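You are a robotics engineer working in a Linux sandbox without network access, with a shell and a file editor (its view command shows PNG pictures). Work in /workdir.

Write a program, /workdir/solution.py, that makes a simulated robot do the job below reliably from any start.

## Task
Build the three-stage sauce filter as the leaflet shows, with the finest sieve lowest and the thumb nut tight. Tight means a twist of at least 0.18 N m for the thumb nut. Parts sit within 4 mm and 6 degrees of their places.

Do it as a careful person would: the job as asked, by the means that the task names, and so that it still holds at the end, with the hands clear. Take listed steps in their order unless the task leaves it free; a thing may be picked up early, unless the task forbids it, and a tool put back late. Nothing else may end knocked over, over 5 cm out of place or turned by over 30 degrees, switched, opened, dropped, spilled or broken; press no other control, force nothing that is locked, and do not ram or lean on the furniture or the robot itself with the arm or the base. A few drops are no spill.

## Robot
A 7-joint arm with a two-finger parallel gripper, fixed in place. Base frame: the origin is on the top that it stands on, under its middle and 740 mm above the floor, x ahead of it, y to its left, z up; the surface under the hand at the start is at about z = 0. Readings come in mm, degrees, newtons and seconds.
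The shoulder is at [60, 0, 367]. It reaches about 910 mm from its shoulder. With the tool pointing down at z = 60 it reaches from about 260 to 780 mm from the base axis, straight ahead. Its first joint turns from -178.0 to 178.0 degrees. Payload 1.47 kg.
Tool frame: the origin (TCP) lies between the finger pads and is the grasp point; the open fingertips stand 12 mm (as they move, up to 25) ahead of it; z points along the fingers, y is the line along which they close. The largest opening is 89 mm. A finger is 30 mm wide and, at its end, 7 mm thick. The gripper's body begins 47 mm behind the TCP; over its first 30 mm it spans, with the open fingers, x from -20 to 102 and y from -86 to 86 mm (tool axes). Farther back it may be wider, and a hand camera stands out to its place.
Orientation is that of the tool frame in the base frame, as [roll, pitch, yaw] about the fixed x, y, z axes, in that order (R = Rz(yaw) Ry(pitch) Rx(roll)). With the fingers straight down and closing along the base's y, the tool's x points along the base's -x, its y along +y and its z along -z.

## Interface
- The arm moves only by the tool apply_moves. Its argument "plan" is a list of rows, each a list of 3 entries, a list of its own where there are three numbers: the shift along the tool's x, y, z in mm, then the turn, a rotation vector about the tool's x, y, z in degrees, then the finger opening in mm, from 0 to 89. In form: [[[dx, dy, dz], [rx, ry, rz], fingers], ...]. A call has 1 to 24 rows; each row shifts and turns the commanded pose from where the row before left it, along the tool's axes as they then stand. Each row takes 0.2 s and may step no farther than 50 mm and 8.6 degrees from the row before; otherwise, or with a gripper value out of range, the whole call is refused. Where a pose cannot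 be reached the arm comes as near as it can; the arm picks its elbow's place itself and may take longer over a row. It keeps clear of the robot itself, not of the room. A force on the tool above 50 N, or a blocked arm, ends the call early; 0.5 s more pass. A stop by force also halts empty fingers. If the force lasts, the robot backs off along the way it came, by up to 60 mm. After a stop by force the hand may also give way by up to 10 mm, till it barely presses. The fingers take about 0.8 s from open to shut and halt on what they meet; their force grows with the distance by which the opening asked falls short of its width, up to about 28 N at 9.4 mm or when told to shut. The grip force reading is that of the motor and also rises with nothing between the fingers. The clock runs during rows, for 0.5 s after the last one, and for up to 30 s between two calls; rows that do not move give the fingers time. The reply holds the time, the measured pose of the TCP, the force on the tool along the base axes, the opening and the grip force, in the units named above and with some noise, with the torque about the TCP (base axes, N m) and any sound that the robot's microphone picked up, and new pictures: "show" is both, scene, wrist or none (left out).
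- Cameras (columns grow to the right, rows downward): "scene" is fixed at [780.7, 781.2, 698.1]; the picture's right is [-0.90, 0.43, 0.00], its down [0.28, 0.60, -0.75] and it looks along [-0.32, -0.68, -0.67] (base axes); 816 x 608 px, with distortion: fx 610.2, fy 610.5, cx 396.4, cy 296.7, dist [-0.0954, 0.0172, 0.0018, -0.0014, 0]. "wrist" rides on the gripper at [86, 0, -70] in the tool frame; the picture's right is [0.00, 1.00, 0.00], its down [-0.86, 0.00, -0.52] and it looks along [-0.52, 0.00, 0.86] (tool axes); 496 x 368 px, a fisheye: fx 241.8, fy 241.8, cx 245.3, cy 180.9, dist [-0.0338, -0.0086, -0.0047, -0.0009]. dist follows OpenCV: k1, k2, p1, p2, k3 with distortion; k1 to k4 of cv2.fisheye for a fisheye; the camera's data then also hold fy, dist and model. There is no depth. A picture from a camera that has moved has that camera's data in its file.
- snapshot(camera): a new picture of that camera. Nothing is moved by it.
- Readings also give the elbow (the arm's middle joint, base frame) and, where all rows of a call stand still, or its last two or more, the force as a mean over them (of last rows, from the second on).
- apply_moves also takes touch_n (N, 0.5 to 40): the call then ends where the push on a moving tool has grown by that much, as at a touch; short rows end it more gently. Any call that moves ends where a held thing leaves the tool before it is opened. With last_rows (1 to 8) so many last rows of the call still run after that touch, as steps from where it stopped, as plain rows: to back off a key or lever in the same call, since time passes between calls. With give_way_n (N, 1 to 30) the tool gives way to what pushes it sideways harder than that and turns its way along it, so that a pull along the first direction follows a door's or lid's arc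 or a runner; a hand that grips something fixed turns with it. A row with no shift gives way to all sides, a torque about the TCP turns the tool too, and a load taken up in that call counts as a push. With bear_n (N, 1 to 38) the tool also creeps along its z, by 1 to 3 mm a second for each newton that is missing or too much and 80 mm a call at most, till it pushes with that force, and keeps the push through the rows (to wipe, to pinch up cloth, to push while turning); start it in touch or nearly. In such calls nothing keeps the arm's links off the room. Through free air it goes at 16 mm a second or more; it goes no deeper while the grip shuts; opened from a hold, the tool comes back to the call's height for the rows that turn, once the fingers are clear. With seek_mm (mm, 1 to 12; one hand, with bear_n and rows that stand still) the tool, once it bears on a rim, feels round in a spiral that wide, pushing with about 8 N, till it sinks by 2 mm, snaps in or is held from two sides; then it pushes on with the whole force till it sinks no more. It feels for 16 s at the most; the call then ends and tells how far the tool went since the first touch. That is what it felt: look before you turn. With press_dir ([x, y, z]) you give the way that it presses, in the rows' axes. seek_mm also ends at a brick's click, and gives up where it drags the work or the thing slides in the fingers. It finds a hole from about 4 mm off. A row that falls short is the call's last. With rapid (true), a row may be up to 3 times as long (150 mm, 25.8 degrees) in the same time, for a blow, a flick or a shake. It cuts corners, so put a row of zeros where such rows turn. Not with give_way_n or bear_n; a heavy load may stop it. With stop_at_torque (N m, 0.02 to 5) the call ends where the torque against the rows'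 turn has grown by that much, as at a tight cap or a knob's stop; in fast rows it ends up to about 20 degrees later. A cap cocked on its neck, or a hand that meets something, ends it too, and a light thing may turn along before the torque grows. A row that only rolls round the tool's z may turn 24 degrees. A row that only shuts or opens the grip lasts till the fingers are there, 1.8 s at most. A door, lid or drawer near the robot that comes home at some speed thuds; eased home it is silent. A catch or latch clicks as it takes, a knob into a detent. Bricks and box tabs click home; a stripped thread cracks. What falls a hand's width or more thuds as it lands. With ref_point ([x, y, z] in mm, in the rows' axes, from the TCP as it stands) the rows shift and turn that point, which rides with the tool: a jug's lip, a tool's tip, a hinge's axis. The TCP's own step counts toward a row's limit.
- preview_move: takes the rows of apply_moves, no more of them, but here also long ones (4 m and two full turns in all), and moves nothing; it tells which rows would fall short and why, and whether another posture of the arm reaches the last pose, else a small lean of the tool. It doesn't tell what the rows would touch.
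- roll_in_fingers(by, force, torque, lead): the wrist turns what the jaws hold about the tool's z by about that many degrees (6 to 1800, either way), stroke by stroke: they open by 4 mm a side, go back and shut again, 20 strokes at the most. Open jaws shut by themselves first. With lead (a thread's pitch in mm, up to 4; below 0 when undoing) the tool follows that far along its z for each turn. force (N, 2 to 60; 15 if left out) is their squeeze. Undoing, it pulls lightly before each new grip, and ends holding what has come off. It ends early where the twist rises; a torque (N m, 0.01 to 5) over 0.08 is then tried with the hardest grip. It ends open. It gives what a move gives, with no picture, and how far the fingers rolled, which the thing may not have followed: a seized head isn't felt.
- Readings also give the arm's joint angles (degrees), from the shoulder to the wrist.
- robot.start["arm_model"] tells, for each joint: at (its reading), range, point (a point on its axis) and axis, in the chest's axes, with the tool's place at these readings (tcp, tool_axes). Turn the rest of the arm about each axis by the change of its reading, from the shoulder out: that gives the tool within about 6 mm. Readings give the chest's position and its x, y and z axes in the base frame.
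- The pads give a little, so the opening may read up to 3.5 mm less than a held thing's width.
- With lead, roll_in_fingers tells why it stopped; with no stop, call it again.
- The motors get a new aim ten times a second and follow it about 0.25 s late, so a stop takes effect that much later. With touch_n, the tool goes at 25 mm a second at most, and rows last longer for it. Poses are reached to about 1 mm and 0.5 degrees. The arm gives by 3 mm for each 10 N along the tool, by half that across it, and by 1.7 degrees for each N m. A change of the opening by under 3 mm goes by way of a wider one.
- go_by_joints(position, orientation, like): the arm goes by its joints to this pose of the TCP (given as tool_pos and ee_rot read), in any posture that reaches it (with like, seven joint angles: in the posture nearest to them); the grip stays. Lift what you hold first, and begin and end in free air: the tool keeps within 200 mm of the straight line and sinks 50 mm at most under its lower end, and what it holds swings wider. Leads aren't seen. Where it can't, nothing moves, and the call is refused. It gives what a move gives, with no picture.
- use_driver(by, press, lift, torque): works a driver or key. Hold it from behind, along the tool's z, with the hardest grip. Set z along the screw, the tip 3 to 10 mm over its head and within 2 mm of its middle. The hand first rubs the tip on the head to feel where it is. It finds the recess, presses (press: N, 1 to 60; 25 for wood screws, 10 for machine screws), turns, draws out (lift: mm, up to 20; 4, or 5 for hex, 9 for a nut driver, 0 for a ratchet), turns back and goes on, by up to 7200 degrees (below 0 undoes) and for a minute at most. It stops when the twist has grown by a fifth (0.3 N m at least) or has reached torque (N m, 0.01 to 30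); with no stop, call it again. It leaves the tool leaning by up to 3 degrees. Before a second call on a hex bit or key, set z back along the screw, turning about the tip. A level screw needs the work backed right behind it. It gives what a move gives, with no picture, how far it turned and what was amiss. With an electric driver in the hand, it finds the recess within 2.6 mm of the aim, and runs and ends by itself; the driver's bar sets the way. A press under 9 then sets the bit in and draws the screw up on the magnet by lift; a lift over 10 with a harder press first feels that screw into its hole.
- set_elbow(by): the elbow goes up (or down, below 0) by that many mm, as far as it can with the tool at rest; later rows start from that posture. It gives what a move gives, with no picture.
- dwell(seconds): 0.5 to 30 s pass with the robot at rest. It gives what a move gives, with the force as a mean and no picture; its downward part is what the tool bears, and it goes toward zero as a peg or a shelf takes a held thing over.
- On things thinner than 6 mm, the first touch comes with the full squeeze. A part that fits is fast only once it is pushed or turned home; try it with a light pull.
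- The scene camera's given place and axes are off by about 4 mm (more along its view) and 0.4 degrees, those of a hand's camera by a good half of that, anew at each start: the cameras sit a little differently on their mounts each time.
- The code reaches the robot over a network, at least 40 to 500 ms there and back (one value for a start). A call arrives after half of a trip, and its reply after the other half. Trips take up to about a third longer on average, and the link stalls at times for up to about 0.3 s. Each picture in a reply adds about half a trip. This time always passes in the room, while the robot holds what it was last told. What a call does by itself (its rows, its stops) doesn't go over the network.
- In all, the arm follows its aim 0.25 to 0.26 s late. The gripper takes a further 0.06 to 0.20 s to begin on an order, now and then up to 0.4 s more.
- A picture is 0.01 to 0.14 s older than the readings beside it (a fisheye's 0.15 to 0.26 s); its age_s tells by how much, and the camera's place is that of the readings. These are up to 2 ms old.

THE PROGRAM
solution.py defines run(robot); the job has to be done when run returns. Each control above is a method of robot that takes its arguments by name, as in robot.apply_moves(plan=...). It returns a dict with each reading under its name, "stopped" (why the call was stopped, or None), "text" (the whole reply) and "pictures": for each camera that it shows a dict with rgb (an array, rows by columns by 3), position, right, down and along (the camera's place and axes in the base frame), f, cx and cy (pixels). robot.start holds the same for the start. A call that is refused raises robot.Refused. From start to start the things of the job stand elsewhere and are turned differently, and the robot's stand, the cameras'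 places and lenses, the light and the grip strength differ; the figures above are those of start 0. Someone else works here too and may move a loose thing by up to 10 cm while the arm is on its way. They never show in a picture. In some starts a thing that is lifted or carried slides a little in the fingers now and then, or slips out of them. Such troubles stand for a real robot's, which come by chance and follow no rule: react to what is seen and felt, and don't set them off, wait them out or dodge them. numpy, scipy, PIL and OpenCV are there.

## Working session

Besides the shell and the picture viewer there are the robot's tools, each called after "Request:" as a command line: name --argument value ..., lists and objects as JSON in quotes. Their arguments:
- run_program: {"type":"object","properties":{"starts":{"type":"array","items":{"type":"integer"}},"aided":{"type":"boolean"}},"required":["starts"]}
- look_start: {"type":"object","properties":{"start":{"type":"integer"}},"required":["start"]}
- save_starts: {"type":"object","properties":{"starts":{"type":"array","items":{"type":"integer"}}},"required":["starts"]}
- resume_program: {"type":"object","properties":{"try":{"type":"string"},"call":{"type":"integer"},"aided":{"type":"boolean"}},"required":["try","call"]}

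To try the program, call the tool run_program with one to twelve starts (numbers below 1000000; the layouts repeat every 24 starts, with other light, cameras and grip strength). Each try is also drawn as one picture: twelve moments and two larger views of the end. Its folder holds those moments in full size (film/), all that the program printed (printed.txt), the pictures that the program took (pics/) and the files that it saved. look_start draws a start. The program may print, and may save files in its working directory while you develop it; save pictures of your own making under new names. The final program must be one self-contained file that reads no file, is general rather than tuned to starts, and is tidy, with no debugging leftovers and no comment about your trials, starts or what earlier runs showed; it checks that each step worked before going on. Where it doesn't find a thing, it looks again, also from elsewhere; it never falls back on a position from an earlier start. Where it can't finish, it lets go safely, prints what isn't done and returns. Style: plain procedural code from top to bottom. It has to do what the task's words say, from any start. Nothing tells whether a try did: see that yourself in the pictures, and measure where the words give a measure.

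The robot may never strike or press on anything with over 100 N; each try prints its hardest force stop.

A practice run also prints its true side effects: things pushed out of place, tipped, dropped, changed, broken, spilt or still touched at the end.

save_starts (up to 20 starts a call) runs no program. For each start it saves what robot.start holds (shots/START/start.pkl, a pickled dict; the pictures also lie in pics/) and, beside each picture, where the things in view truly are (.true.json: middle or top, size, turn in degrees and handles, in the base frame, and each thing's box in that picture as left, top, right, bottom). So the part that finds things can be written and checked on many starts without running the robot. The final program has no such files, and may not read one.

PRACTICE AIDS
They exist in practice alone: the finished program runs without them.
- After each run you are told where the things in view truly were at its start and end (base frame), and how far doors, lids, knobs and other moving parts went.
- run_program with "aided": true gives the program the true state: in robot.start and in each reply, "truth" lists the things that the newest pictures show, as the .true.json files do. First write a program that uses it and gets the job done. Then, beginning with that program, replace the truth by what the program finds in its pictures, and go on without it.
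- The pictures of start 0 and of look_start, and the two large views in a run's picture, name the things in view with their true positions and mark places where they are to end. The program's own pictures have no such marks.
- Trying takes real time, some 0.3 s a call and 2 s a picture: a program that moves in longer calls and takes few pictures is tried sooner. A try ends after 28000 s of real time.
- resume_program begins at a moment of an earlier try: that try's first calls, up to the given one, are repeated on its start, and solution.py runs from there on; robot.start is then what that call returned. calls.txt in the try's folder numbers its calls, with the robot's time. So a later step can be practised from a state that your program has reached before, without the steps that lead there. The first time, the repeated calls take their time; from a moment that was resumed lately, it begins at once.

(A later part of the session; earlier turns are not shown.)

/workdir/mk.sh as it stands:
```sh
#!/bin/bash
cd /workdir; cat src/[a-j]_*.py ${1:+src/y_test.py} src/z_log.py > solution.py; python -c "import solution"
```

```bash
cd /workdir && cat src/j_work.py
```

```text
# ---------------------------------------------------------------- taking a part

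def distance(name, a, b):
    """How far apart two poses of a part are: at its grip (mm) and in its axis (degrees)."""
    point, k = GRIP[name][1] * UP, 0 if name == "arm" else 2
    return np.linalg.norm(carry(a, point) - carry(b, point)), angle(a[:3, k], b[:3, k])


def aligned(name, T, like):
    """A round part's pose, turned about its own axis till it is nearest to another."""
    return T if name == "arm" else frame(swing(like[:3, 2], T[:3, 2]) @ like[:3, :3], T[:3, 3])


def draw_back(robot, rise):
    slide(robot, shifted(hand["aim"], rise * way_in(hand["aim"])))


def let_go(robot, rise=70):
    """Opens the fingers and draws the hand back."""
    name, hand["part"] = hand["part"], None
    set_fingers(robot, gape(name, hand["grip"]))
    draw_back(robot, rise)


def pick(robot, name, plan, banned):
    """Takes a part as planned, if it is where the plan has it, and lifts it. Grips that fail are banned."""
    _, planned, grip, joints = plan
    world[name] = planned
    if not travel(robot, joints):
        banned.append(planned @ grip)
        draw_back(robot, 50)
        return False
    hand["opening"] = width(name, grip) + 20.0
    views = look(robot, show="both")
    if not track(name, views[:1], 35) and not track(name, views, 35):
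        misses.append(carry(planned, centre(name)))
        hunt(robot, name)
        return False
    watch(views, name)
    apart, turned = distance(name, planned, world[name])
    pose = aligned(name, world[name], planned)
    T, opening = pose @ grip, approach(name, pose, grip)[1]
    if apart > 25 or turned > 8 or opening is None:
        return False
    close = look(robot, shifted(T, 40 * way_in(T)))
    q, pose = refit(name, world[name], close)
    say("close", name, q, pose)
    if q < SEEN - 0.1 or distance(name, pose, world[name])[0] > 8:
        world[name] = pose if q > SEEN else world[name]
        banned.append(T)
        draw_back(robot, 50)
        return False
    pose = world[name] = aligned(name, refit(name, pose, close + views[:1])[1], planned)
    T, hand["opening"] = pose @ grip, float(opening)
    above = shifted(T, 35 * way_in(T))
    follow(robot, line(hand["aim"], above, 5) + line(above, T, 4), touch_n=4)
    if np.linalg.norm((T - tool())[:3, 3]) > 3:
        say("blocked", name, 0, inverse(T) @ tool())
        banned.append(T)
        draw_back(robot, 70)
        return False
    set_fingers(robot, 0)
    held = inverse(tool()) @ pose
    held[1, 3] -= carry(held, carry(grip, 15 * UP) * UP)[1]
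    hand["part"], hand["grip"] = name, inverse(held)
    say("shut", name, hand["reply"]["opening"], held)
    if abs(hand["reply"]["opening"] - width(name, grip) + 0.5) > 3:
        banned.append(T)
        misses.append(carry(pose, centre(name)))
        let_go(robot, HOVER)
        hunt(robot, name)
        return False
    misses.clear()
    off, clear = shifted(T, 10 * UP), shifted(T, max(HOVER, JOINT[name][3] + 10) * UP)
    follow(robot, line(hand["aim"], off, 5) + line(off, clear, 20))
    return True


def take(robot, name, to_fit):
    """Gets a part into the fingers; tells whether it can be fitted as it is held."""
    banned = []
    for attempt in range(12):
        if name not in world and not hunt(robot, name):
            raise Stuck(f"the {name} was not found")
        plan, direct = choose_pick(name, to_fit, joints_now(), banned)
        say("plan" if direct else "aside", name, plan[0], plan[1])
        if np.isinf(plan[0]):
            banned.clear()
            hunt(robot, name)
        elif pick(robot, name, plan, banned):
            return direct
    raise Stuck(f"the {name} could not be taken")


def measure_grip(view):
    """Finds how the part sits in the fingers; it may have slid down in them or, after a knock, have tilted."""
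    name, held = hand["part"], inverse(hand["grip"])
    views = [dict(nearby(view), T=inverse(view["tool"]) @ view["T"])]
    down = -view["tool"][2, :3] * [1, 0, 1]
    sideways = 0.3 if name == "nut" else 0.8
    guesses = [(0, 0, [sideways, 0.5, 0.3, 0.2, 0.2, 0.3], 0.05)]
    guesses += [(slid, 0, [sideways / 2, 0.5, 1, 0.2, 0.2, 0.3], 0) for slid in (3, 5.5, 8, 11, 14)]
    if name != "nut":
        guesses += [(slid, tilt, [2, 0.5, 2, 0.2, 5, 0.3], -0.14) for slid in (0, 6) for tilt in (-20, -7, 7, 20)]
    best = (0, 0, held)
    for slid, tilt, slack, bonus in guesses:
        if best[0] < 0.8 + bonus:
            guess = moved(held, np.r_[slid * down, 0, tilt, 0], fingertip(width(name, hand["grip"])) * UP)
            T = fit(FORM[name], guess, views, slack, (4, 2.5, 1.5, 1.0, 0.7))
            q = edge_share(name, T, views)
            aside = np.linalg.norm(np.cross(carry(T, centre(name)) - carry(held, centre(name)), down))
            best = max(best, (q + bonus - 0.025 * min(aside, 3), q, T), key=lambda one: one[0])
    say("grip", name, best[1], inverse(held) @ best[2])
    if best[1] > SEEN - 0.1:
        hand["grip"] = inverse(best[2])
    world[name] = view["tool"] @ inverse(hand["grip"])


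def over(goal, turned, height):
    """The tool's pose that has the held part at a height over its goal."""
    return shifted(frame(turned, goal[:3, 3]) @ hand["grip"], height * UP)


def put_aside(robot, name):
    """Puts the held part down on a free spot: upright if the grip allows, or else on its side."""
    tried, tilt = [], 0 if hand["grip"][2, 2] < -0.42 else BELLY[name][2]
    for _ in range(4):
        tried.append(free_spot(name, tried))
        _, goal, joints = best_rest(name, hand["grip"], tried[-1], tilt, joints_now())
        if joints is not None and travel(robot, joints):
            measure_grip(look(robot)[0])
            slide(robot, over(goal, goal[:3, :3], 14))
            slide(robot, over(goal, goal[:3, :3], -14), 1.5, touch_n=2)
            say("put", name, 0, world[name])
            let_go(robot)
            if tilt or name == "funnel":
                fallen.add(name)
                hunt(robot, name)
            return
    raise Stuck(f"there is nowhere to put the {name}")


# ---------------------------------------------------------------- fitting a part

HOME = 2.8
STACK = ORDER[ORDER.index("funnel"):]


def locate(name, T, views):
    """Fits a level thing of known height to the views, from a pose that may be some millimetres off."""
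    views = screened(name, T, views)
    guesses = [T, sweep(name, T, views, 21, 3)[1]]
    poses = [fit(FORM[name], guess, views, [3, 3, 0.01, 0.01, 0.01, 3], (4, 2.5, 1.5, 1.0, 0.7)) for guess in guesses]
    return max(((quality(name, T, views), T) for T in poses), key=lambda one: one[0])


def measure_mate(name, views):
    """Finds the part's mate anew; tells whether it shows."""
    mate = JOINT[name][0]
    q, T = locate(mate, world[mate], views)
    say("mate", mate, q, T)
    if q > 0.2:
        move_filter(T @ inverse(world[mate]))
    return q > 0.2


def still_to_go(name):
    return world[name][2, 3] - JOINT[name][2]


def lower(robot, name, top):
    """Takes the tool to a pose and then down till the held part meets something; tells whether it did."""
    way = still_to_go(name) + top[2, 3] - hand["aim"][2, 3] + 12
    poses = line(hand["aim"], top, 2.5) + line(top, shifted(top, -way * UP), 1.5 if way < 27 else 3)
    touched = not follow(robot, poses, touch_n=3)
    say("pushed", name, still_to_go(name), inverse(seat(name)) @ world[name])
    return touched


def feel_in(robot, name):
    """Pushes the held part on where it binds, and feels for the way in where it bears on a rim."""
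    seek = {}
    for _ in range(5):
        before = still_to_go(name)
        if before <= HOME:
            return
        press(robot, 8, [hand["aim"]] * 2, **seek)
        say("sought" if seek else "pressed", name, still_to_go(name), inverse(seat(name)) @ world[name])
        sank = still_to_go(name) < before - 1.5
        if seek and not sank:
            return
        seek = {} if sank else {"seek_mm": 4}


def centre_on_ring(robot, name):
    """Eases the held part, within its play, toward the ring's axis, so that the stack grows straight."""
    off = (seat("funnel") - world[name])[:3, 3] * [1, 1, 0]
    if np.linalg.norm(off) > 0.6:
        slide(robot, shifted(hand["aim"], unit(off) * min(np.linalg.norm(off), 1.5)), 0.8)
        say("eased", name, np.linalg.norm(off), inverse(seat("funnel")) @ world[name])


def catch_thread(robot, again):
    """Turns the nut on the stud, on a later attempt after feeling for it; tells by a light pull whether it has caught."""
    if again:
        press(robot, 5, [hand["aim"]] * 2, seek_mm=3)
    say("sought", "nut", still_to_go("nut"), inverse(seat("nut")) @ world["nut"])
    turned = moved(hand["aim"], np.r_[0, 0, 0, 0, 0, -min(138, 165 - joints_now()[6])], world["nut"][:3, 3])
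    press(robot, 3, line(hand["aim"], turned, 30))
    seated = hand["aim"]
    follow(robot, [shifted(seated, 3.5 * UP)] * 4)
    pull = -hand["reply"].get("mean force", hand["reply"]["contact_force"])[2]
    say("pull", "nut", pull, inverse(seat("nut")) @ world["nut"])
    slide(robot, shifted(seated, UP))
    return pull > 1.5


def tighten(robot):
    """Screws the nut down; tells whether the twist rose as it should."""
    hand["part"] = None
    set_fingers(robot, gape("nut", hand["grip"]))
    R = swing(tool()[:3, 2], -UP) @ tool()[:3, :3]
    axis = frame(R, world["nut"][:3, 3] + (GRIP["nut"][1] + fingertip(GRIP["nut"][0])) * UP)
    slide(robot, axis @ inverse(tool()) @ hand["aim"])
    tight = False
    for _ in range(5):
        reply = robot.roll_in_fingers(by=1800, force=15, torque=0.26, lead=1.25)
        take_note(reply, pose_of(reply))
        say("rolled", "nut", reply["fingers rolled"], tool())
        tight = "torque asked" in (reply["stopped"] or "")
        if tight:
            break
    hand["opening"] = reply["opening"]
    draw_back(robot, 70)
    return tight


def push_home(robot, name, turned, views, again):
    """Lowers the held part into its mate; tells whether it got all the way, or for the nut onto the thread."""
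    depth = JOINT[name][3]
    views = look(robot, over(seat(name), seat(name)[:3, :3] if name == "arm" else turned, depth + 8)) + views
    measure_grip(views[0])
    measure_mate(name, views)
    top = over(seat(name), seat(name)[:3, :3] if name == "arm" else turned, depth + 3)
    if not lower(robot, name, top @ inverse(tool()) @ hand["aim"]):
        return False
    if name == "nut":
        return still_to_go(name) > 3 and catch_thread(robot, again)
    if again or name not in STACK:
        feel_in(robot, name)
    home = still_to_go(name) <= HOME
    if home and name in STACK:
        centre_on_ring(robot, name)
    return home


def fit_part(robot, name):
    """Takes the held part to its place and fits it, still holding it; tells whether that worked."""
    rise, stand_checked, again = JOINT[name][3] + 25, False, False
    for _ in range(4):
        near = np.r_[joints_now()[:6], -70] if name == "nut" else joints_now()
        _, T, joints = best_place(name, hand["grip"], seat(name), rise, near)
        if joints is None or not travel(robot, joints):
            return False
        views = look(robot)
        measure_grip(views[0])
        if not measure_mate(name, views) and not stand_checked:
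            find_stand_again(robot)
            stand_checked = True
        elif push_home(robot, name, T[:3, :3], views, again):
            return True
        else:
            slide(robot, shifted(hand["aim"], (rise - still_to_go(name)) * UP), 10)
            again = True
    return False


def sits(name, views):
    """Whether the views show a part level in its place; if so, notes just where."""
    q, level = locate(name, seat(name), views)
    hidden = screened(name, level, views)
    free = fit(FORM[name], level, hidden, [3, 3, 3, 3, 3, 3], (4, 2.5, 1.5, 1.0, 0.7))
    say("level", name, q, inverse(seat(name)) @ level)
    say("free", name, quality(name, free, hidden), inverse(seat(name)) @ free)
    askew = abs(free[2, 3] - level[2, 3]) > 4 or angle(free[:3, 2], UP) > 5
    if name == "plate":
        if q < 0.1:
            return False
    elif q < SEEN + 0.02 - 0.06 * len(views) or askew and quality(name, free, hidden) > q + 0.06:
        return False
    world[name] = level
    measured = (name == "plate" or JOINT[name][0] not in STACK) and measure_mate(name, views)
    return distance(name, level, seat(name))[0] < (4 if measured else 12)


def perched(name, views):
    """The likeliest pose for a part that has come to rest askew on its mate."""
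    views, pivot = screened(name, seat(name), views), carry(seat(name), centre(name))
    guesses = [moved(seat(name), np.r_[0, 0, 4, tilt * heading(a)], pivot) for tilt in (10, 20, 32) for a in range(0, 360, 45)]
    guesses += [shifted(seat(name), z * UP) for z in range(0, JOINT[name][3] + 4, 4)]
    tries = sorted((sweep(name, T, views, 9, 3) for T in guesses), key=lambda one: -one[0])
    poses = [settle(name, T, views, (4, 2.5, 1.5, 1.0, 0.7)) for _, T in tries[:5]]
    return max(poses, key=lambda T: quality(name, T, views))


def in_place(robot, name):
    """Looks where a part has got to after it left the fingers; tells whether it sits in its place."""
    hand["opening"] = 89.0
    views, left_at = look(robot), world[name]
    if JOINT[name][0] in ["stand"] + fitted and np.linalg.norm((left_at - seat(name))[:2, 3]) < 60:
        if sits(name, views):
            return True
        rise_to(robot, 300)
        views += view_from_above(robot, seat(name)[:3, 3], turn(UP, 70) @ tool()[:3, 0], 300)
        if sits(name, views):
            return True
        fallen.add(name)
        world[name] = perched(name, views)
        if track(name, views, 35):
            return False
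    hunt(robot, name)
    return False


# ---------------------------------------------------------------- the job

def slipped(robot, name):
    print(f"The {name} slipped out of the fingers.")
    fallen.add(name)
    rise_to(robot, max(200, tool()[2, 3] + 60))


def clear_away(robot, name):
    """Moves a part to a free spot, where that can be done."""
    for _ in range(3):
        if name not in world or np.isinf(choose_pick(name, False, joints_now(), [])[0][0]):
            return
        try:
            take(robot, name, False)
            return put_aside(robot, name)
        except Slipped:
            slipped(robot, name)
            in_place(robot, name)


def build(robot, name):
    """Gets one part into its place."""
    for _ in range(9):
        try:
            if not (take(robot, name, True) and fit_part(robot, name)):
                put_aside(robot, name)
                continue
            if name == "nut":
                done = tighten(robot)
            else:
                let_go(robot)
                done = True
        except Slipped:
            slipped(robot, name)
            done = name != "nut"
        if in_place(robot, name) and done:
            return fitted.append(name)
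    raise Stuck(f"the {name} could not be fitted")


def set_down(robot):
    """Lowers what the hand holds till it rests on something, and lets go."""
    try:
        slide(robot, shifted(hand["aim"], -hand["aim"][2, 3] * UP), 4, touch_n=3)
        let_go(robot)
    except Slipped:
        pass


def run(robot):
    for knowledge in (world, table, cameras, fallen, misses, fitted):
        knowledge.clear()
    hand.update(opening=89.0, part=None)
    learn_arm(robot.start)
    take_note(robot.start, pose_of(robot.start))
    try:
        survey(robot)
        for name in awkward_parts(joints_now()):
            clear_away(robot, name)
        for name in ORDER:
            build(robot, name)
        print("The filter is built and the thumb nut is tight.")
    except (Stuck, robot.Refused) as trouble:
        print(f"Not done: {trouble}. Still to fit: {', '.join(name for name in ORDER if name not in fitted)}.")
        if hand["part"]:
            set_down(robot)
    rise_to(robot, 340)
```

```bash
cd /workdir && ./mk.sh && cat src/h_move.py src/z_log.py && cat u.sh
```

```text
# ---------------------------------------------------------------- moving

class Slipped(Exception):
    """The part has left the fingers."""


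def take_note(reply, aim):
    """Keeps the newest readings and the commanded pose; tells whether a move got to its end."""
    arrived = not reply["stopped"] and not any("out of reach" in key for key in reply)
    hand["reply"], hand["aim"] = reply, aim if arrived else pose_of(reply)
    name = hand["part"]
    if name:
        world[name] = pose_of(reply) @ inverse(hand["grip"])
        if "left the tool" in (reply["stopped"] or "") or reply["opening"] < width(name, hand["grip"]) - 7:
            hand["part"] = None
            raise Slipped
    return arrived


def tool():
    return pose_of(hand["reply"])


def joints_now():
    return np.array(hand["reply"]["joint angles"], float)


def follow(robot, poses, **options):
    """Sends the tool through a row of poses."""
    for k in range(0, len(poses), 24):
        way = [hand["aim"]] + poses[k:k + 24]
        steps = [inverse(a) @ b for a, b in zip(way, way[1:])]
        rows = [[step[:3, 3].round(3).tolist(), rotvec(step[:3, :3]).round(3).tolist(), hand["opening"]] for step in steps]
        if not take_note(robot.apply_moves(plan=rows, **options), way[-1]):
            return False
    return True


def line(start, goal, step):
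    """Poses along the straight way from one pose to another."""
    shift, spin = goal[:3, 3] - start[:3, 3], rotvec(start[:3, :3].T @ goal[:3, :3])
    n = int(np.ceil(max(np.linalg.norm(shift) / step, np.linalg.norm(spin) / 6, 1)))
    return [frame(start[:3, :3] @ turn(spin, np.linalg.norm(spin) * k / n), start[:3, 3] + shift * k / n)
            for k in range(1, n + 1)]


def slide(robot, goal, step=30, **options):
    return follow(robot, line(hand["aim"], goal, step), **options)


def set_fingers(robot, opening):
    hand["opening"] = float(opening)
    follow(robot, [hand["aim"]])


def look(robot, goal=None, show="wrist"):
    """Goes straight to a pose if one is given, comes to rest and gives the cameras' views."""
    if goal is None or not follow(robot, line(hand["aim"], goal, 10) + [goal] * 2, show=show, touch_n=5):
        follow(robot, [hand["aim"]], show=show)
    return [wrist_view(hand["reply"])] + ([scene_view(hand["reply"])] if show == "both" else [])


def swing_to(robot, joints):
    """Takes the arm straight to a posture; where the robot finds no way by its joints, the tool is led there."""
    T = forward(joints)[0][0]
    yaw = bearing(T[:3, 0])
    rest = turn(UP, -yaw) @ T[:3, :3]
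    angles = np.r_[np.degrees([np.arctan2(-rest[1, 2], rest[1, 1]), np.arctan2(-rest[2, 0], rest[0, 0])]), yaw]
    try:
        return take_note(robot.go_by_joints(position=T[:3, 3].tolist(), orientation=angles.tolist(),
                                            like=joints.tolist()), T)
    except robot.Refused:
        way = forward(np.linspace(joints_now(), joints, int(np.abs(joints - joints_now()).max() / 3) + 2))[0]
        return follow(robot, [pose for a, b in zip([hand["aim"], *way[1:]], way[1:]) for pose in line(a, b, 40)])


def travel(robot, joints):
    """Takes the arm to a posture, over and round whatever is in between; tells whether it got there."""
    way = route(joints_now(), joints)
    return way is not None and all(swing_to(robot, q) for q in way)


def rise_to(robot, height):
    """Lifts the tool straight up to a height."""
    return hand["aim"][2, 3] >= height or slide(robot, shifted(hand["aim"], (height - hand["aim"][2, 3]) * UP))


def press(robot, force, poses, **options):
    """Goes through a row of poses while pushing straight down with a force."""
    follow(robot, poses, bear_n=force, press_dir=(-hand["aim"][2, :3]).tolist(), **options)
    hand["aim"] = tool()


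# ---- development only: record every call
import pickle as _pickle, time as _time, traceback as _tb, copy as _copy
_run = run
_L = []
def say(tag, name, q, T):
    s = "" if T is None else f"{np.round(T[:3, 3], 1).tolist()} tilt {angle(T[:3, 2], UP):.1f}@{bearing(T[:3, 2]):.0f} yaw {bearing(T[:3, 0]):.1f}"
    print(f"#{len(_L[0].log) - 1} t{hand['reply']['time_s']:.0f} {tag} {name} {q:.2f} {s}")
class _Logged:
    def __init__(self, robot):
        self._r = robot; self.start = robot.start; self.Refused = robot.Refused; self.log = [("start", {}, robot.start, None)]
    def __getattr__(self, name):
        f = getattr(self._r, name)
        def call(**kw):
            if hand['reply']['time_s'] > 1700: raise RuntimeError('watchdog')
            st = _copy.deepcopy({"world": world, "table": table, "fallen": fallen, "cameras": cameras, "fitted": fitted, "hand": {k: v for k, v in hand.items() if k != "reply"}})
            try: r = f(**kw)
            except self.Refused as e:
                self.log.append((name, kw, {"refused": str(e)}, st)); print("REFUSED", name, e); raise
            self.log.append((name, kw, r, st))
            if r.get("stopped") or "heard" in r or "out of reach" in r["text"]:
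                print(f"#{len(self.log) - 1}  !", str(r.get("stopped")).split(";")[0].replace("the force on the tool changed by as much as was asked", "touch"), [(k, v) for k, v in r.items() if "heard" in k or "reach" in k], r.get("contact_force"))
            return r
        return call
import io as _io, builtins as _b
_out = _io.StringIO()
def print(*a): _b.print(*a, file=_out)
def run(robot):
    _L.append(_Logged(robot))
    try: _run(_L[0])
    except Exception: print(_tb.format_exc()[-900:])
    finally:
        _pickle.dump(_L[0].log, open("log.pkl", "wb")); open("out.txt", "w").write(_out.getvalue())
        _b.print("cpu", round(_time.process_time(), 1), "fitted", len(fitted), "|".join(l for l in _out.getvalue().splitlines() if l[:1] not in "#{")[-500:])
#!/bin/bash
# unusual lines only
for r in "$@"; do echo "== $r $(tail -n1 runs/$r/printed.txt | cut -c1-12) $(grep '^#' runs/$r/out.txt | tail -1 | cut -d' ' -f1,2)"; grep -E "DROP|slipped|hunt|aside|put |blocked|again|pull|inf|Not done|force|reach|sought (jar|fun|blu|yel|red|cup|pla|lid)|route  -[1-9]" runs/$r/out.txt | sed 's/ yaw .*//; s/ tilt / /; s/, /,/g; s/\.[0-9]\([],]\)/\1/g; s/^#//; s/The \(.*\) slipped.*/SLIP \1/' | cut -c1-90 | paste -sd'|' ; done
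```

Request:
run_program --starts '[132,133,134,135,136,137,138,139,140,141,142,143]' --aided true

```text
start 132: the program ran to its end; ended at 789 s after 322 calls; force stops 0; side effects: none; picture: runs/018_start132/film.png
truly, at the start (base frame, mm): sieve stand middle [510.0, 142.0, 65.0], turned -119.0 degrees; catch jar middle [679.0, 439.0, 42.0], turned -135.0 degrees; long sleeve middle [615.0, 375.0, 51.0], turned -135.0 degrees; ring arm middle [712.0, 333.0, 23.0], turned 135.0 degrees; steel funnel middle [551.0, 311.0, 38.0], turned -135.0 degrees; fine blue sieve middle [205.0, -37.0, 23.0], turned -141.0 degrees; medium yellow sieve middle [349.0, 81.0, 23.0], turned -141.0 degrees; coarse red sieve middle [286.0, 0.0, 23.0], turned -42.0 degrees; feed cup middle [273.0, -154.0, 32.0], turned 122.0 degrees; splash plate middle [318.0, -81.0, 26.0], turned 71.0 degrees; feed cup lid middle [420.0, -28.0, 24.0], turned -136.0 degrees; thumb nut middle [701.0, 223.0, 12.0], turned 37.0 degrees; funnel board middle [650.0, 333.0, 23.0], turned -135.0 degrees
truly, at the end (base frame, mm): sieve stand middle [510.0, 142.0, 65.0], turned -119.0 degrees; catch jar middle [482.0, 157.0, 45.0], turned -134.0 degrees; long sleeve middle [556.0, 115.0, 54.0], turned -149.0 degrees; ring arm middle [511.0, 142.0, 108.0], turned -120.0 degrees; steel funnel middle [484.0, 157.0, 95.0], turned -119.0 degrees; fine blue sieve middle [485.0, 158.0, 126.0], turned -108.0 degrees; medium yellow sieve middle [485.0, 157.0, 144.0], turned -153.0 degrees; coarse red sieve middle [485.0, 157.0, 162.0], turned -9.0 degrees; feed cup middle [485.0, 157.0, 189.0], turned 154.0 degrees; feed cup lid middle [485.0, 157.0, 217.0], turned -133.0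 degrees; thumb nut middle [556.0, 116.0, 132.0], turned -64.0 degrees; filter leaflet middle [666.0, -36.0, 133.0], turned -132.0 degrees; funnel board middle [650.0, 333.0, 23.0], turned -135.0 degrees; sieve board middle [312.0, -20.0, 5.0], turned -141.0 degrees
cpu 139.8 fitted 11 The filter is built and the thumb nut is tight.

start 133: the program ran to its end; ended at 746 s after 245 calls; force stops 0; side effects: none; picture: runs/018_start133/film.png
truly, at the start (base frame, mm): sieve stand middle [499.0, -132.0, 65.0], turned 137.0 degrees; catch jar middle [201.0, 56.0, 42.0], turned -42.0 degrees; long sleeve middle [409.0, -131.0, 24.0], turned -132.0 degrees; ring arm middle [271.0, 191.0, 23.0], turned -166.0 degrees; steel funnel middle [336.0, -64.0, 38.0], turned -42.0 degrees; fine blue sieve middle [706.0, -257.0, 23.0], turned -40.0 degrees; medium yellow sieve middle [539.0, -299.0, 23.0], turned -45.0 degrees; coarse red sieve middle [720.0, -361.0, 23.0], turned -37.0 degrees; feed cup middle [807.0, -294.0, 22.0], turned 167.0 degrees; splash plate middle [493.0, -374.0, 16.0], turned 49.0 degrees; feed cup lid middle [624.0, -187.0, 24.0], turned 66.0 degrees; thumb nut middle [423.0, 45.0, 22.0], turned 65.0 degrees
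truly, at the end (base frame, mm): sieve stand middle [499.0, -133.0, 65.0], turned 137.0 degrees; catch jar middle [520.0, -109.0, 45.0], turned -90.0 degrees; long sleeve middle [463.0, -171.0, 54.0], turned -29.0 degrees; ring arm middle [498.0, -133.0, 108.0], turned 136.0 degrees; steel funnel middle [519.0, -110.0, 95.0], turned -23.0 degrees; fine blue sieve middle [519.0, -110.0, 126.0], turned -37.0 degrees; medium yellow sieve middle [520.0, -110.0, 144.0], turned -43.0 degrees; coarse red sieve middle [519.0, -110.0, 162.0], turned -19.0 degrees; feed cup middle [519.0, -110.0, 189.0], turned 155.0 degrees; feed cup lid middle [518.0, -110.0, 217.0], turned 83.0 degrees; thumb nut middle [463.0, -171.0, 132.0], turned 67.0 degrees; filter leaflet middle [697.0, 30.0, 133.0], turned -40.0 degrees; funnel board middle [308.0, 34.0, 23.0], turned -42.0 degrees; sieve board middle [643.0, -325.0, 5.0], turned -45.0 degrees
cpu 155.0 fitted 11 The filter is built and the thumb nut is tight.

start 134: the program ran to its end; ended at 600 s after 207 calls; force stops 0; side effects: none; picture: runs/018_start134/film.png
truly, at the start (base frame, mm): sieve stand middle [502.0, 131.0, 65.0], turned -124.0 degrees; catch jar middle [716.0, 237.0, 38.0], turned 5.0 degrees; long sleeve middle [615.0, 375.0, 51.0], turned -135.0 degrees; ring arm middle [799.0, 299.0, 20.0], turned 59.0 degrees; steel funnel middle [551.0, 311.0, 38.0], turned -135.0 degrees; fine blue sieve middle [252.0, -86.0, 23.0], turned -29.0 degrees; medium yellow sieve middle [457.0, -12.0, 19.0], turned -152.0 degrees; coarse red sieve middle [272.0, 32.0, 23.0], turned -135.0 degrees; feed cup middle [364.0, -134.0, 22.0], turned -150.0 degrees; splash plate middle [371.0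, 50.0, 26.0], turned 62.0 degrees; feed cup lid middle [246.0, 129.0, 14.0], turned 18.0 degrees; thumb nut middle [607.0, 199.0, 22.0], turned -37.0 degrees; sieve board middle [311.0, -7.0, 5.0], turned -135.0 degrees; funnel board middle [650.0, 333.0, 23.0], turned -135.0 degrees; filter leaflet middle [706.0, -4.0, 133.0], turned -133.0 degrees
truly, at the end (base frame, mm): sieve stand middle [502.0, 131.0, 65.0], turned -124.0 degrees; catch jar middle [476.0, 148.0, 45.0], turned 29.0 degrees; long sleeve middle [547.0, 101.0, 54.0], turned -169.0 degrees; ring arm middle [503.0, 131.0, 108.0], turned -124.0 degrees; steel funnel middle [478.0, 149.0, 95.0], turned -123.0 degrees; fine blue sieve middle [478.0, 149.0, 126.0], turned 12.0 degrees; medium yellow sieve middle [478.0, 148.0, 144.0], turned -105.0 degrees; coarse red sieve middle [479.0, 148.0, 162.0], turned -121.0 degrees; feed cup middle [478.0, 148.0, 189.0], turned -108.0 degrees; feed cup lid middle [478.0, 149.0, 217.0], turned 29.0 degrees; thumb nut middle [546.0, 102.0, 132.0], turned 81.0 degrees; filter leaflet middle [706.0, -4.0, 133.0], turned -133.0 degrees; sieve board middle [311.0, -7.0, 5.0], turned -135.0 degrees; funnel board middle [650.0, 333.0, 23.0], turned -135.0 degrees
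cpu 117.8 fitted 11 The filter is built and the thumb nut is tight.

start 135: the program ran to its end; ended at 724 s after 235 calls; force stops 0; side effects: none; picture: runs/018_start135/film.png
truly, at the start (base frame, mm): sieve stand middle [501.0, 171.0, 65.0], turned -135.0 degrees; catch jar middle [679.0, 439.0, 42.0], turned -135.0 degrees; long sleeve middle [698.0, 206.0, 41.0], turned -175.0 degrees; ring arm middle [712.0, 333.0, 23.0], turned 135.0 degrees; steel funnel middle [551.0, 311.0, 38.0], turned -135.0 degrees; fine blue sieve middle [206.0, -34.0, 23.0], turned -135.0 degrees; medium yellow sieve middle [338.0, 98.0, 23.0], turned -135.0 degrees; coarse red sieve middle [267.0, 42.0, 23.0], turned -148.0 degrees; feed cup middle [337.0, -145.0, 27.0], turned -113.0 degrees; splash plate middle [369.0, -37.0, 26.0], turned -170.0 degrees; feed cup lid middle [466.0, 3.0, 21.0], turned -36.0 degrees; thumb nut middle [757.0, 256.0, 12.0], turned 147.0 degrees; funnel board middle [650.0, 333.0, 23.0], turned -135.0 degrees; sieve board middle [311.0, -7.0, 5.0], turned -135.0 degrees; filter leaflet middle [657.0, -30.0, 133.0], turned -137.0 degrees
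truly, at the end (base frame, mm): sieve stand middle [501.0, 171.0, 65.0], turned -135.0 degrees; catch jar middle [479.0, 193.0, 45.0], turned -120.0 degrees; long sleeve middle [539.0, 134.0, 54.0], turned -174.0 degrees; ring arm middle [502.0, 170.0, 108.0], turned -135.0 degrees; steel funnel middle [479.0, 193.0, 95.0], turned -119.0 degrees; fine blue sieve middle [480.0, 193.0, 126.0], turned -155.0 degrees; medium yellow sieve middle [481.0, 193.0, 144.0], turned -120.0 degrees; coarse red sieve middle [480.0, 193.0, 162.0], turned -133.0 degrees; feed cup middle [480.0, 194.0, 189.0], turned -64.0 degrees; feed cup lid middle [480.0, 194.0, 217.0], turned -34.0 degrees; thumb nut middle [538.0, 134.0, 132.0], turned -92.0 degrees; filter leaflet middle [657.0, -30.0, 133.0], turned -137.0 degrees; funnel board middle [650.0, 333.0, 23.0], turned -135.0 degrees; sieve board middle [311.0, -7.0, 5.0], turned -135.0 degrees
cpu 185.1 fitted 11 The blue slipped out of the fingers.|The filter is built and the thumb nut is tight.

start 136: the program ran to its end; ended at 1246 s after 404 calls; force stops 0; side effects: sieve sleeve on the floor; picture: runs/018_start136/film.png
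truly, at the start (base frame, mm): sieve stand middle [404.0, 70.0, 65.0], turned -136.0 degrees; catch jar middle [602.0, 368.0, 42.0], turned -134.0 degrees; long sleeve middle [481.0, 89.0, 24.0], turned 134.0 degrees; ring arm middle [724.0, 257.0, 20.0], turned 165.0 degrees; steel funnel middle [476.0, 239.0, 38.0], turned -134.0 degrees; fine blue sieve middle [316.0, -203.0, 13.0], turned -137.0 degrees; medium yellow sieve middle [267.0, 27.0, 23.0], turned -135.0 degrees; coarse red sieve middle [191.0, -41.0, 23.0], turned -107.0 degrees; feed cup middle [201.0, -201.0, 32.0], turned 133.0 degrees; splash plate middle [260.0, -144.0, 26.0], turned 155.0 degrees; feed cup lid middle [347.0, -66.0, 24.0], turned -59.0 degrees; thumb nut middle [566.0, 90.0, 12.0], turned 147.0 degrees; funnel board middle [575.0, 262.0, 23.0], turned -134.0 degrees; sieve board middle [240.0, -78.0, 5.0], turned -135.0 degrees
truly, at the end (base frame, mm): sieve stand middle [404.0, 71.0, 65.0], turned -136.0 degrees; catch jar middle [383.0, 94.0, 45.0], turned -150.0 degrees; long sleeve middle [-442.0, -164.0, -727.0], turned -26.0 degrees; ring arm middle [724.0, 257.0, 20.0], turned 165.0 degrees; steel funnel middle [476.0, 239.0, 38.0], turned -134.0 degrees; fine blue sieve middle [316.0, -203.0, 13.0], turned -137.0 degrees; medium yellow sieve middle [267.0, 27.0, 23.0], turned -135.0 degrees; coarse red sieve middle [191.0, -41.0, 23.0], turned -107.0 degrees; feed cup middle [201.0, -201.0, 32.0], turned 133.0 degrees; splash plate middle [260.0, -144.0, 26.0], turned 155.0 degrees; feed cup lid middle [347.0, -66.0, 24.0], turned -59.0 degrees; thumb nut middle [566.0, 90.0, 12.0], turned 147.0 degrees
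truly, parts that move: door turns from 0 (shut) to 100 (open) degrees: 0 at the start, 0 to 0 on the way, 0 at the end
cpu 499.2 fitted 1 t found no way there; nothing moved|REFUSED go_by_joints it found no way there; nothing moved|REFUSED go_by_joints it found no way there; nothing moved|REFUSED go_by_joints it found no way there; nothing moved|REFUSED go_by_joints it found no way there; nothing moved|REFUSED go_by_joints it found no way there; nothing moved|REFUSED go_by_joints it found no way there; nothing moved|Not done: the sleeve could not be taken. Still to fit: sleeve, arm, nut, funnel, blue, yellow, red, cup, plate, lid.

start 137: the program ran to its end; ended at 590 s after 188 calls; force stops 0; side effects: none; picture: runs/018_start137/film.png
truly, at the start (base frame, mm): sieve stand middle [476.0, -130.0, 65.0], turned -42.0 degrees; catch jar middle [198.0, 42.0, 42.0], turned -45.0 degrees; long sleeve middle [373.0, 32.0, 51.0], turned 90.0 degrees; ring arm middle [325.0, 134.0, 23.0], turned -165.0 degrees; steel funnel middle [325.0, -85.0, 38.0], turned -45.0 degrees; fine blue sieve middle [670.0, -430.0, 23.0], turned -45.0 degrees; medium yellow sieve middle [530.0, -255.0, 23.0], turned -29.0 degrees; coarse red sieve middle [570.0, -396.0, 21.0], turned -6.0 degrees; feed cup middle [788.0, -308.0, 27.0], turned 69.0 degrees; splash plate middle [680.0, -286.0, 26.0], turned -60.0 degrees; feed cup lid middle [633.0, -164.0, 20.0], turned -126.0 degrees; thumb nut middle [439.0, -8.0, 22.0], turned 84.0 degrees; sieve board middle [643.0, -325.0, 5.0], turned -45.0 degrees
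truly, at the end (base frame, mm): sieve stand middle [476.0, -130.0, 65.0], turned -42.0 degrees; catch jar middle [456.0, -152.0, 45.0], turned -101.0 degrees; long sleeve middle [511.0, -90.0, 54.0], turned 92.0 degrees; ring arm middle [476.0, -129.0, 108.0], turned -42.0 degrees; steel funnel middle [455.0, -151.0, 95.0], turned -57.0 degrees; fine blue sieve middle [455.0, -151.0, 126.0], turned -42.0 degrees; medium yellow sieve middle [455.0, -151.0, 144.0], turned 4.0 degrees; coarse red sieve middle [455.0, -151.0, 162.0], turned -32.0 degrees; feed cup middle [873.0, -281.0, 22.0], turned 58.0 degrees; splash plate middle [680.0, -286.0, 26.0], turned -60.0 degrees; feed cup lid middle [633.0, -164.0, 20.0], turned -126.0 degrees; thumb nut middle [511.0, -91.0, 132.0], turned -31.0 degrees; sieve board middle [643.0, -325.0, 5.0], turned -45.0 degrees; filter leaflet middle [640.0, 77.0, 133.0], turned -43.0 degrees
cpu 153.1 fitted 8 Not done: the cup could not be taken. Still to fit: cup, plate, lid.

start 138: the program ran to its end; ended at 605 s after 187 calls; force stops 0; side effects: none; picture: runs/018_start138/film.png
truly, at the start (base frame, mm): sieve stand middle [454.0, 124.0, 65.0], turned -139.0 degrees; catch jar middle [665.0, 391.0, 42.0], turned -137.0 degrees; long sleeve middle [567.0, 83.0, 41.0], turned -43.0 degrees; ring arm middle [762.0, 294.0, 23.0], turned -32.0 degrees; steel funnel middle [533.0, 269.0, 38.0], turned -137.0 degrees; fine blue sieve middle [171.0, -69.0, 23.0], turned -135.0 degrees; medium yellow sieve middle [356.0, 42.0, 23.0], turned -85.0 degrees; coarse red sieve middle [259.0, -10.0, 23.0], turned 153.0 degrees; feed cup middle [233.0, -218.0, 28.0], turned 114.0 degrees; splash plate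 middle [284.0, -116.0, 26.0], turned -70.0 degrees; feed cup lid middle [400.0, -47.0, 24.0], turned -114.0 degrees; thumb nut middle [597.0, 131.0, 22.0], turned -30.0 degrees; sieve board middle [276.0, -42.0, 5.0], turned -135.0 degrees; funnel board middle [633.0, 286.0, 23.0], turned -137.0 degrees
truly, at the end (base frame, mm): sieve stand middle [454.0, 123.0, 65.0], turned -140.0 degrees; catch jar middle [434.0, 147.0, 45.0], turned -127.0 degrees; long sleeve middle [489.0, 83.0, 54.0], turned -3.0 degrees; ring arm middle [455.0, 123.0, 108.0], turned -141.0 degrees; steel funnel middle [436.0, 146.0, 95.0], turned -142.0 degrees; fine blue sieve middle [436.0, 147.0, 126.0], turned -112.0 degrees; medium yellow sieve middle [436.0, 147.0, 144.0], turned -61.0 degrees; coarse red sieve middle [436.0, 147.0, 162.0], turned 163.0 degrees; feed cup middle [436.0, 146.0, 189.0], turned -77.0 degrees; feed cup lid middle [436.0, 146.0, 217.0], turned -90.0 degrees; thumb nut middle [488.0, 83.0, 132.0], turned 153.0 degrees; filter leaflet middle [655.0, -88.0, 133.0], turned -134.0 degrees; funnel board middle [633.0, 286.0, 23.0], turned -137.0 degrees; sieve board middle [276.0, -42.0, 5.0], turned -135.0 degrees
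cpu 123.9 fitted 11 The filter is built and the thumb nut is tight.

start 139: the program ran to its end; ended at 1069 s after 342 calls; force stops 0; side effects: none; picture: runs/018_start139/film.png
truly, at the start (base frame, mm): sieve stand middle [463.0, 92.0, 65.0], turned -136.0 degrees; catch jar middle [643.0, 403.0, 42.0], turned -135.0 degrees; long sleeve middle [635.0, 197.0, 51.0], turned -134.0 degrees; ring arm middle [677.0, 298.0, 23.0], turned 135.0 degrees; steel funnel middle [732.0, 221.0, 26.0], turned -23.0 degrees; fine blue sieve middle [173.0, -81.0, 23.0], turned -140.0 degrees; medium yellow sieve middle [278.0, 57.0, 23.0], turned -80.0 degrees; coarse red sieve middle [285.0, -67.0, 23.0], turned 177.0 degrees; feed cup middle [234.0, -154.0, 32.0], turned -140.0 degrees; splash plate middle [282.0, -225.0, 16.0], turned 97.0 degrees; feed cup lid middle [376.0, -34.0, 24.0], turned -140.0 degrees; thumb nut middle [561.0, 134.0, 15.0], turned 56.0 degrees; funnel board middle [615.0, 297.0, 23.0], turned -135.0 degrees; filter leaflet middle [628.0, -95.0, 133.0], turned -131.0 degrees; sieve board middle [279.0, -63.0, 5.0], turned -140.0 degrees
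truly, at the end (base frame, mm): sieve stand middle [462.0, 90.0, 65.0], turned -137.0 degrees; catch jar middle [442.0, 113.0, 45.0], turned -107.0 degrees; long sleeve middle [498.0, 52.0, 54.0], turned -68.0 degrees; ring arm middle [463.0, 90.0, 108.0], turned -138.0 degrees; steel funnel middle [444.0, 113.0, 95.0], turned -9.0 degrees; fine blue sieve middle [444.0, 113.0, 126.0], turned -135.0 degrees; medium yellow sieve middle [444.0, 113.0, 144.0], turned -67.0 degrees; coarse red sieve middle [443.0, 114.0, 162.0], turned -154.0 degrees; feed cup middle [443.0, 114.0, 189.0], turned -82.0 degrees; feed cup lid middle [442.0, 114.0, 217.0], turned -97.0 degrees; thumb nut middle [498.0, 52.0, 132.0], turned -125.0 degrees; filter leaflet middle [628.0, -95.0, 133.0], turned -131.0 degrees; sieve board middle [279.0, -63.0, 5.0], turned -140.0 degrees; funnel board middle [615.0, 297.0, 23.0], turned -135.0 degrees
cpu 254.7 fitted 11 The nut slipped out of the fingers.|The filter is built and the thumb nut is tight.

start 140: the program ran to its end; ended at 910 s after 307 calls; force stops 0; side effects: none; picture: runs/018_start140/film.png
truly, at the start (base frame, mm): sieve stand middle [478.0, 220.0, 65.0], turned -139.0 degrees; catch jar middle [679.0, 509.0, 42.0], turned -135.0 degrees; long sleeve middle [615.0, 445.0, 51.0], turned -135.0 degrees; ring arm middle [788.0, 361.0, 18.0], turned 143.0 degrees; steel funnel middle [605.0, 281.0, 36.0], turned -167.0 degrees; fine blue sieve middle [192.0, 15.0, 23.0], turned -135.0 degrees; medium yellow sieve middle [324.0, 146.0, 23.0], turned -135.0 degrees; coarse red sieve middle [228.0, 117.0, 21.0], turned -73.0 degrees; feed cup middle [259.0, -53.0, 32.0], turned -135.0 degrees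; splash plate middle [302.0, -134.0, 16.0], turned 83.0 degrees; feed cup lid middle [334.0, 10.0, 24.0], turned 117.0 degrees; thumb nut middle [501.0, 80.0, 12.0], turned 45.0 degrees; sieve board middle [297.0, 41.0, 5.0], turned -135.0 degrees; filter leaflet middle [693.0, 34.0, 133.0], turned -137.0 degrees
truly, at the end (base frame, mm): sieve stand middle [478.0, 220.0, 65.0], turned -139.0 degrees; catch jar middle [458.0, 243.0, 45.0], turned 125.0 degrees; long sleeve middle [512.0, 180.0, 54.0], turned -140.0 degrees; ring arm middle [479.0, 220.0, 108.0], turned -140.0 degrees; steel funnel middle [459.0, 243.0, 95.0], turned -160.0 degrees; fine blue sieve middle [459.0, 243.0, 126.0], turned -130.0 degrees; medium yellow sieve middle [460.0, 244.0, 144.0], turned -160.0 degrees; coarse red sieve middle [460.0, 244.0, 162.0], turned -65.0 degrees; feed cup middle [460.0, 245.0, 189.0], turned -100.0 degrees; feed cup lid middle [460.0, 244.0, 217.0], turned 137.0 degrees; thumb nut middle [512.0, 180.0, 132.0], turned 175.0 degrees; filter leaflet middle [693.0, 34.0, 133.0], turned -137.0 degrees; funnel board middle [651.0, 403.0, 23.0], turned -135.0 degrees; sieve board middle [297.0, 41.0, 5.0], turned -135.0 degrees
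cpu 185.9 fitted 11 The filter is built and the thumb nut is tight.

start 141: the program ran to its end; ended at 668 s after 202 calls; force stops 0; side effects: none; picture: runs/018_start141/film.png
truly, at the start (base frame, mm): sieve stand middle [424.0, 65.0, 65.0], turned -137.0 degrees; catch jar middle [722.0, 223.0, 32.0], turned -143.0 degrees; long sleeve middle [522.0, 170.0, 51.0], turned 57.0 degrees; ring arm middle [649.0, 265.0, 23.0], turned 135.0 degrees; steel funnel middle [488.0, 243.0, 38.0], turned -135.0 degrees; fine blue sieve middle [200.0, 81.0, 13.0], turned 60.0 degrees; medium yellow sieve middle [249.0, -242.0, 14.0], turned 179.0 degrees; coarse red sieve middle [202.0, -39.0, 23.0], turned -135.0 degrees; feed cup middle [203.0, -172.0, 32.0], turned -135.0 degrees; splash plate middle [256.0, -96.0, 26.0], turned -65.0 degrees; feed cup lid middle [306.0, 11.0, 24.0], turned -90.0 degrees; thumb nut middle [578.0, 92.0, 15.0], turned 108.0 degrees; filter leaflet middle [593.0, -112.0, 133.0], turned -140.0 degrees; funnel board middle [587.0, 264.0, 23.0], turned -135.0 degrees; sieve board middle [240.0, -78.0, 5.0], turned -135.0 degrees
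truly, at the end (base frame, mm): sieve stand middle [424.0, 65.0, 65.0], turned -137.0 degrees; catch jar middle [404.0, 88.0, 45.0], turned 170.0 degrees; long sleeve middle [460.0, 26.0, 54.0], turned 41.0 degrees; ring arm middle [425.0, 64.0, 108.0], turned -137.0 degrees; steel funnel middle [404.0, 87.0, 95.0], turned 135.0 degrees; fine blue sieve middle [404.0, 87.0, 126.0], turned 89.0 degrees; medium yellow sieve middle [404.0, 87.0, 144.0], turned -137.0 degrees; coarse red sieve middle [404.0, 86.0, 162.0], turned -105.0 degrees; feed cup middle [404.0, 86.0, 189.0], turned -90.0 degrees; feed cup lid middle [405.0, 87.0, 217.0], turned -76.0 degrees; thumb nut middle [460.0, 27.0, 132.0], turned -7.0 degrees; filter leaflet middle [593.0, -112.0, 133.0], turned -140.0 degrees; sieve board middle [240.0, -78.0, 5.0], turned -135.0 degrees; funnel board middle [587.0, 264.0, 23.0], turned -135.0 degrees
cpu 150.6 fitted 11 The filter is built and the thumb nut is tight.

start 142: the program ran to its end; ended at 778 s after 265 calls; force stops 0; side effects: none; picture: runs/018_start142/film.png
truly, at the start (base frame, mm): sieve stand middle [500.0, 154.0, 65.0], turned -131.0 degrees; catch jar middle [679.0, 439.0, 42.0], turned -135.0 degrees; long sleeve middle [615.0, 375.0, 51.0], turned -135.0 degrees; ring arm middle [712.0, 333.0, 23.0], turned 135.0 degrees; steel funnel middle [561.0, 262.0, 36.0], turned 48.0 degrees; fine blue sieve middle [210.0, -30.0, 23.0], turned -135.0 degrees; medium yellow sieve middle [340.0, 102.0, 23.0], turned -135.0 degrees; coarse red sieve middle [281.0, 30.0, 23.0], turned 37.0 degrees; feed cup middle [302.0, -145.0, 32.0], turned 68.0 degrees; splash plate middle [403.0, -66.0, 22.0],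 turned -125.0 degrees; feed cup lid middle [438.0, 25.0, 24.0], turned 105.0 degrees; thumb nut middle [639.0, 159.0, 15.0], turned -157.0 degrees
truly, at the end (base frame, mm): sieve stand middle [500.0, 154.0, 65.0], turned -132.0 degrees; catch jar middle [477.0, 175.0, 45.0], turned -132.0 degrees; long sleeve middle [539.0, 120.0, 54.0], turned -133.0 degrees; ring arm middle [501.0, 154.0, 108.0], turned -132.0 degrees; steel funnel middle [478.0, 175.0, 95.0], turned -38.0 degrees; fine blue sieve middle [479.0, 175.0, 126.0], turned -102.0 degrees; medium yellow sieve middle [479.0, 174.0, 144.0], turned -117.0 degrees; coarse red sieve middle [479.0, 175.0, 162.0], turned 56.0 degrees; feed cup middle [478.0, 174.0, 189.0], turned 117.0 degrees; feed cup lid middle [477.0, 173.0, 217.0], turned 92.0 degrees; thumb nut middle [539.0, 119.0, 132.0], turned 98.0 degrees; filter leaflet middle [644.0, -46.0, 133.0], turned -139.0 degrees; funnel board middle [650.0, 333.0, 23.0], turned -135.0 degrees; sieve board middle [314.0, -3.0, 5.0], turned -135.0 degrees
cpu 217.6 fitted 11 The filter is built and the thumb nut is tight.

start 143: the program ran to its end; ended at 656 s after 203 calls; force stops 0; side effects: none; picture: runs/018_start143/film.png
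truly, at the start (base frame, mm): sieve stand middle [492.0, -159.0, 65.0], turned 129.0 degrees; catch jar middle [198.0, 42.0, 42.0], turned -45.0 degrees; long sleeve middle [406.0, 85.0, 41.0], turned -155.0 degrees; ring arm middle [271.0, 162.0, 23.0], turned -149.0 degrees; steel funnel middle [325.0, -85.0, 38.0], turned -45.0 degrees; fine blue sieve middle [670.0, -307.0, 23.0], turned 151.0 degrees; medium yellow sieve middle [539.0, -299.0, 23.0], turned -45.0 degrees; coarse red sieve middle [588.0, -382.0, 23.0], turned -25.0 degrees; feed cup middle [737.0, -363.0, 32.0], turned -45.0 degrees; splash plate middle [797.0, -309.0, 20.0], turned 91.0 degrees; feed cup lid middle [606.0, -231.0, 24.0], turned -45.0 degrees; thumb nut middle [421.0, 8.0, 22.0], turned 70.0 degrees; filter leaflet middle [693.0, 34.0, 133.0], turned -47.0 degrees; funnel board middle [304.0, 14.0, 23.0], turned -45.0 degrees; sieve board middle [643.0, -325.0, 5.0], turned -45.0 degrees
truly, at the end (base frame, mm): sieve stand middle [487.0, -163.0, 65.0], turned 126.0 degrees; catch jar middle [511.0, -145.0, 45.0], turned -69.0 degrees; long sleeve middle [444.0, -193.0, 54.0], turned 165.0 degrees; ring arm middle [486.0, -164.0, 108.0], turned 125.0 degrees; steel funnel middle [511.0, -144.0, 95.0], turned -37.0 degrees; fine blue sieve middle [510.0, -144.0, 126.0], turned 172.0 degrees; medium yellow sieve middle [510.0, -145.0, 144.0], turned -24.0 degrees; coarse red sieve middle [511.0, -145.0, 162.0], turned -4.0 degrees; feed cup middle [511.0, -145.0, 189.0], turned -54.0 degrees; splash plate middle [877.0, -349.0, 16.0], turned 77.0 degrees; feed cup lid middle [606.0, -231.0, 24.0], turned -45.0 degrees; thumb nut middle [444.0, -194.0, 132.0], turned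 95.0 degrees; sieve board middle [643.0, -325.0, 5.0], turned -45.0 degrees; filter leaflet middle [693.0, 34.0, 133.0], turned -47.0 degrees
cpu 172.5 fitted 9 Not done: the plate could not be taken. Still to fit: plate, lid.
```

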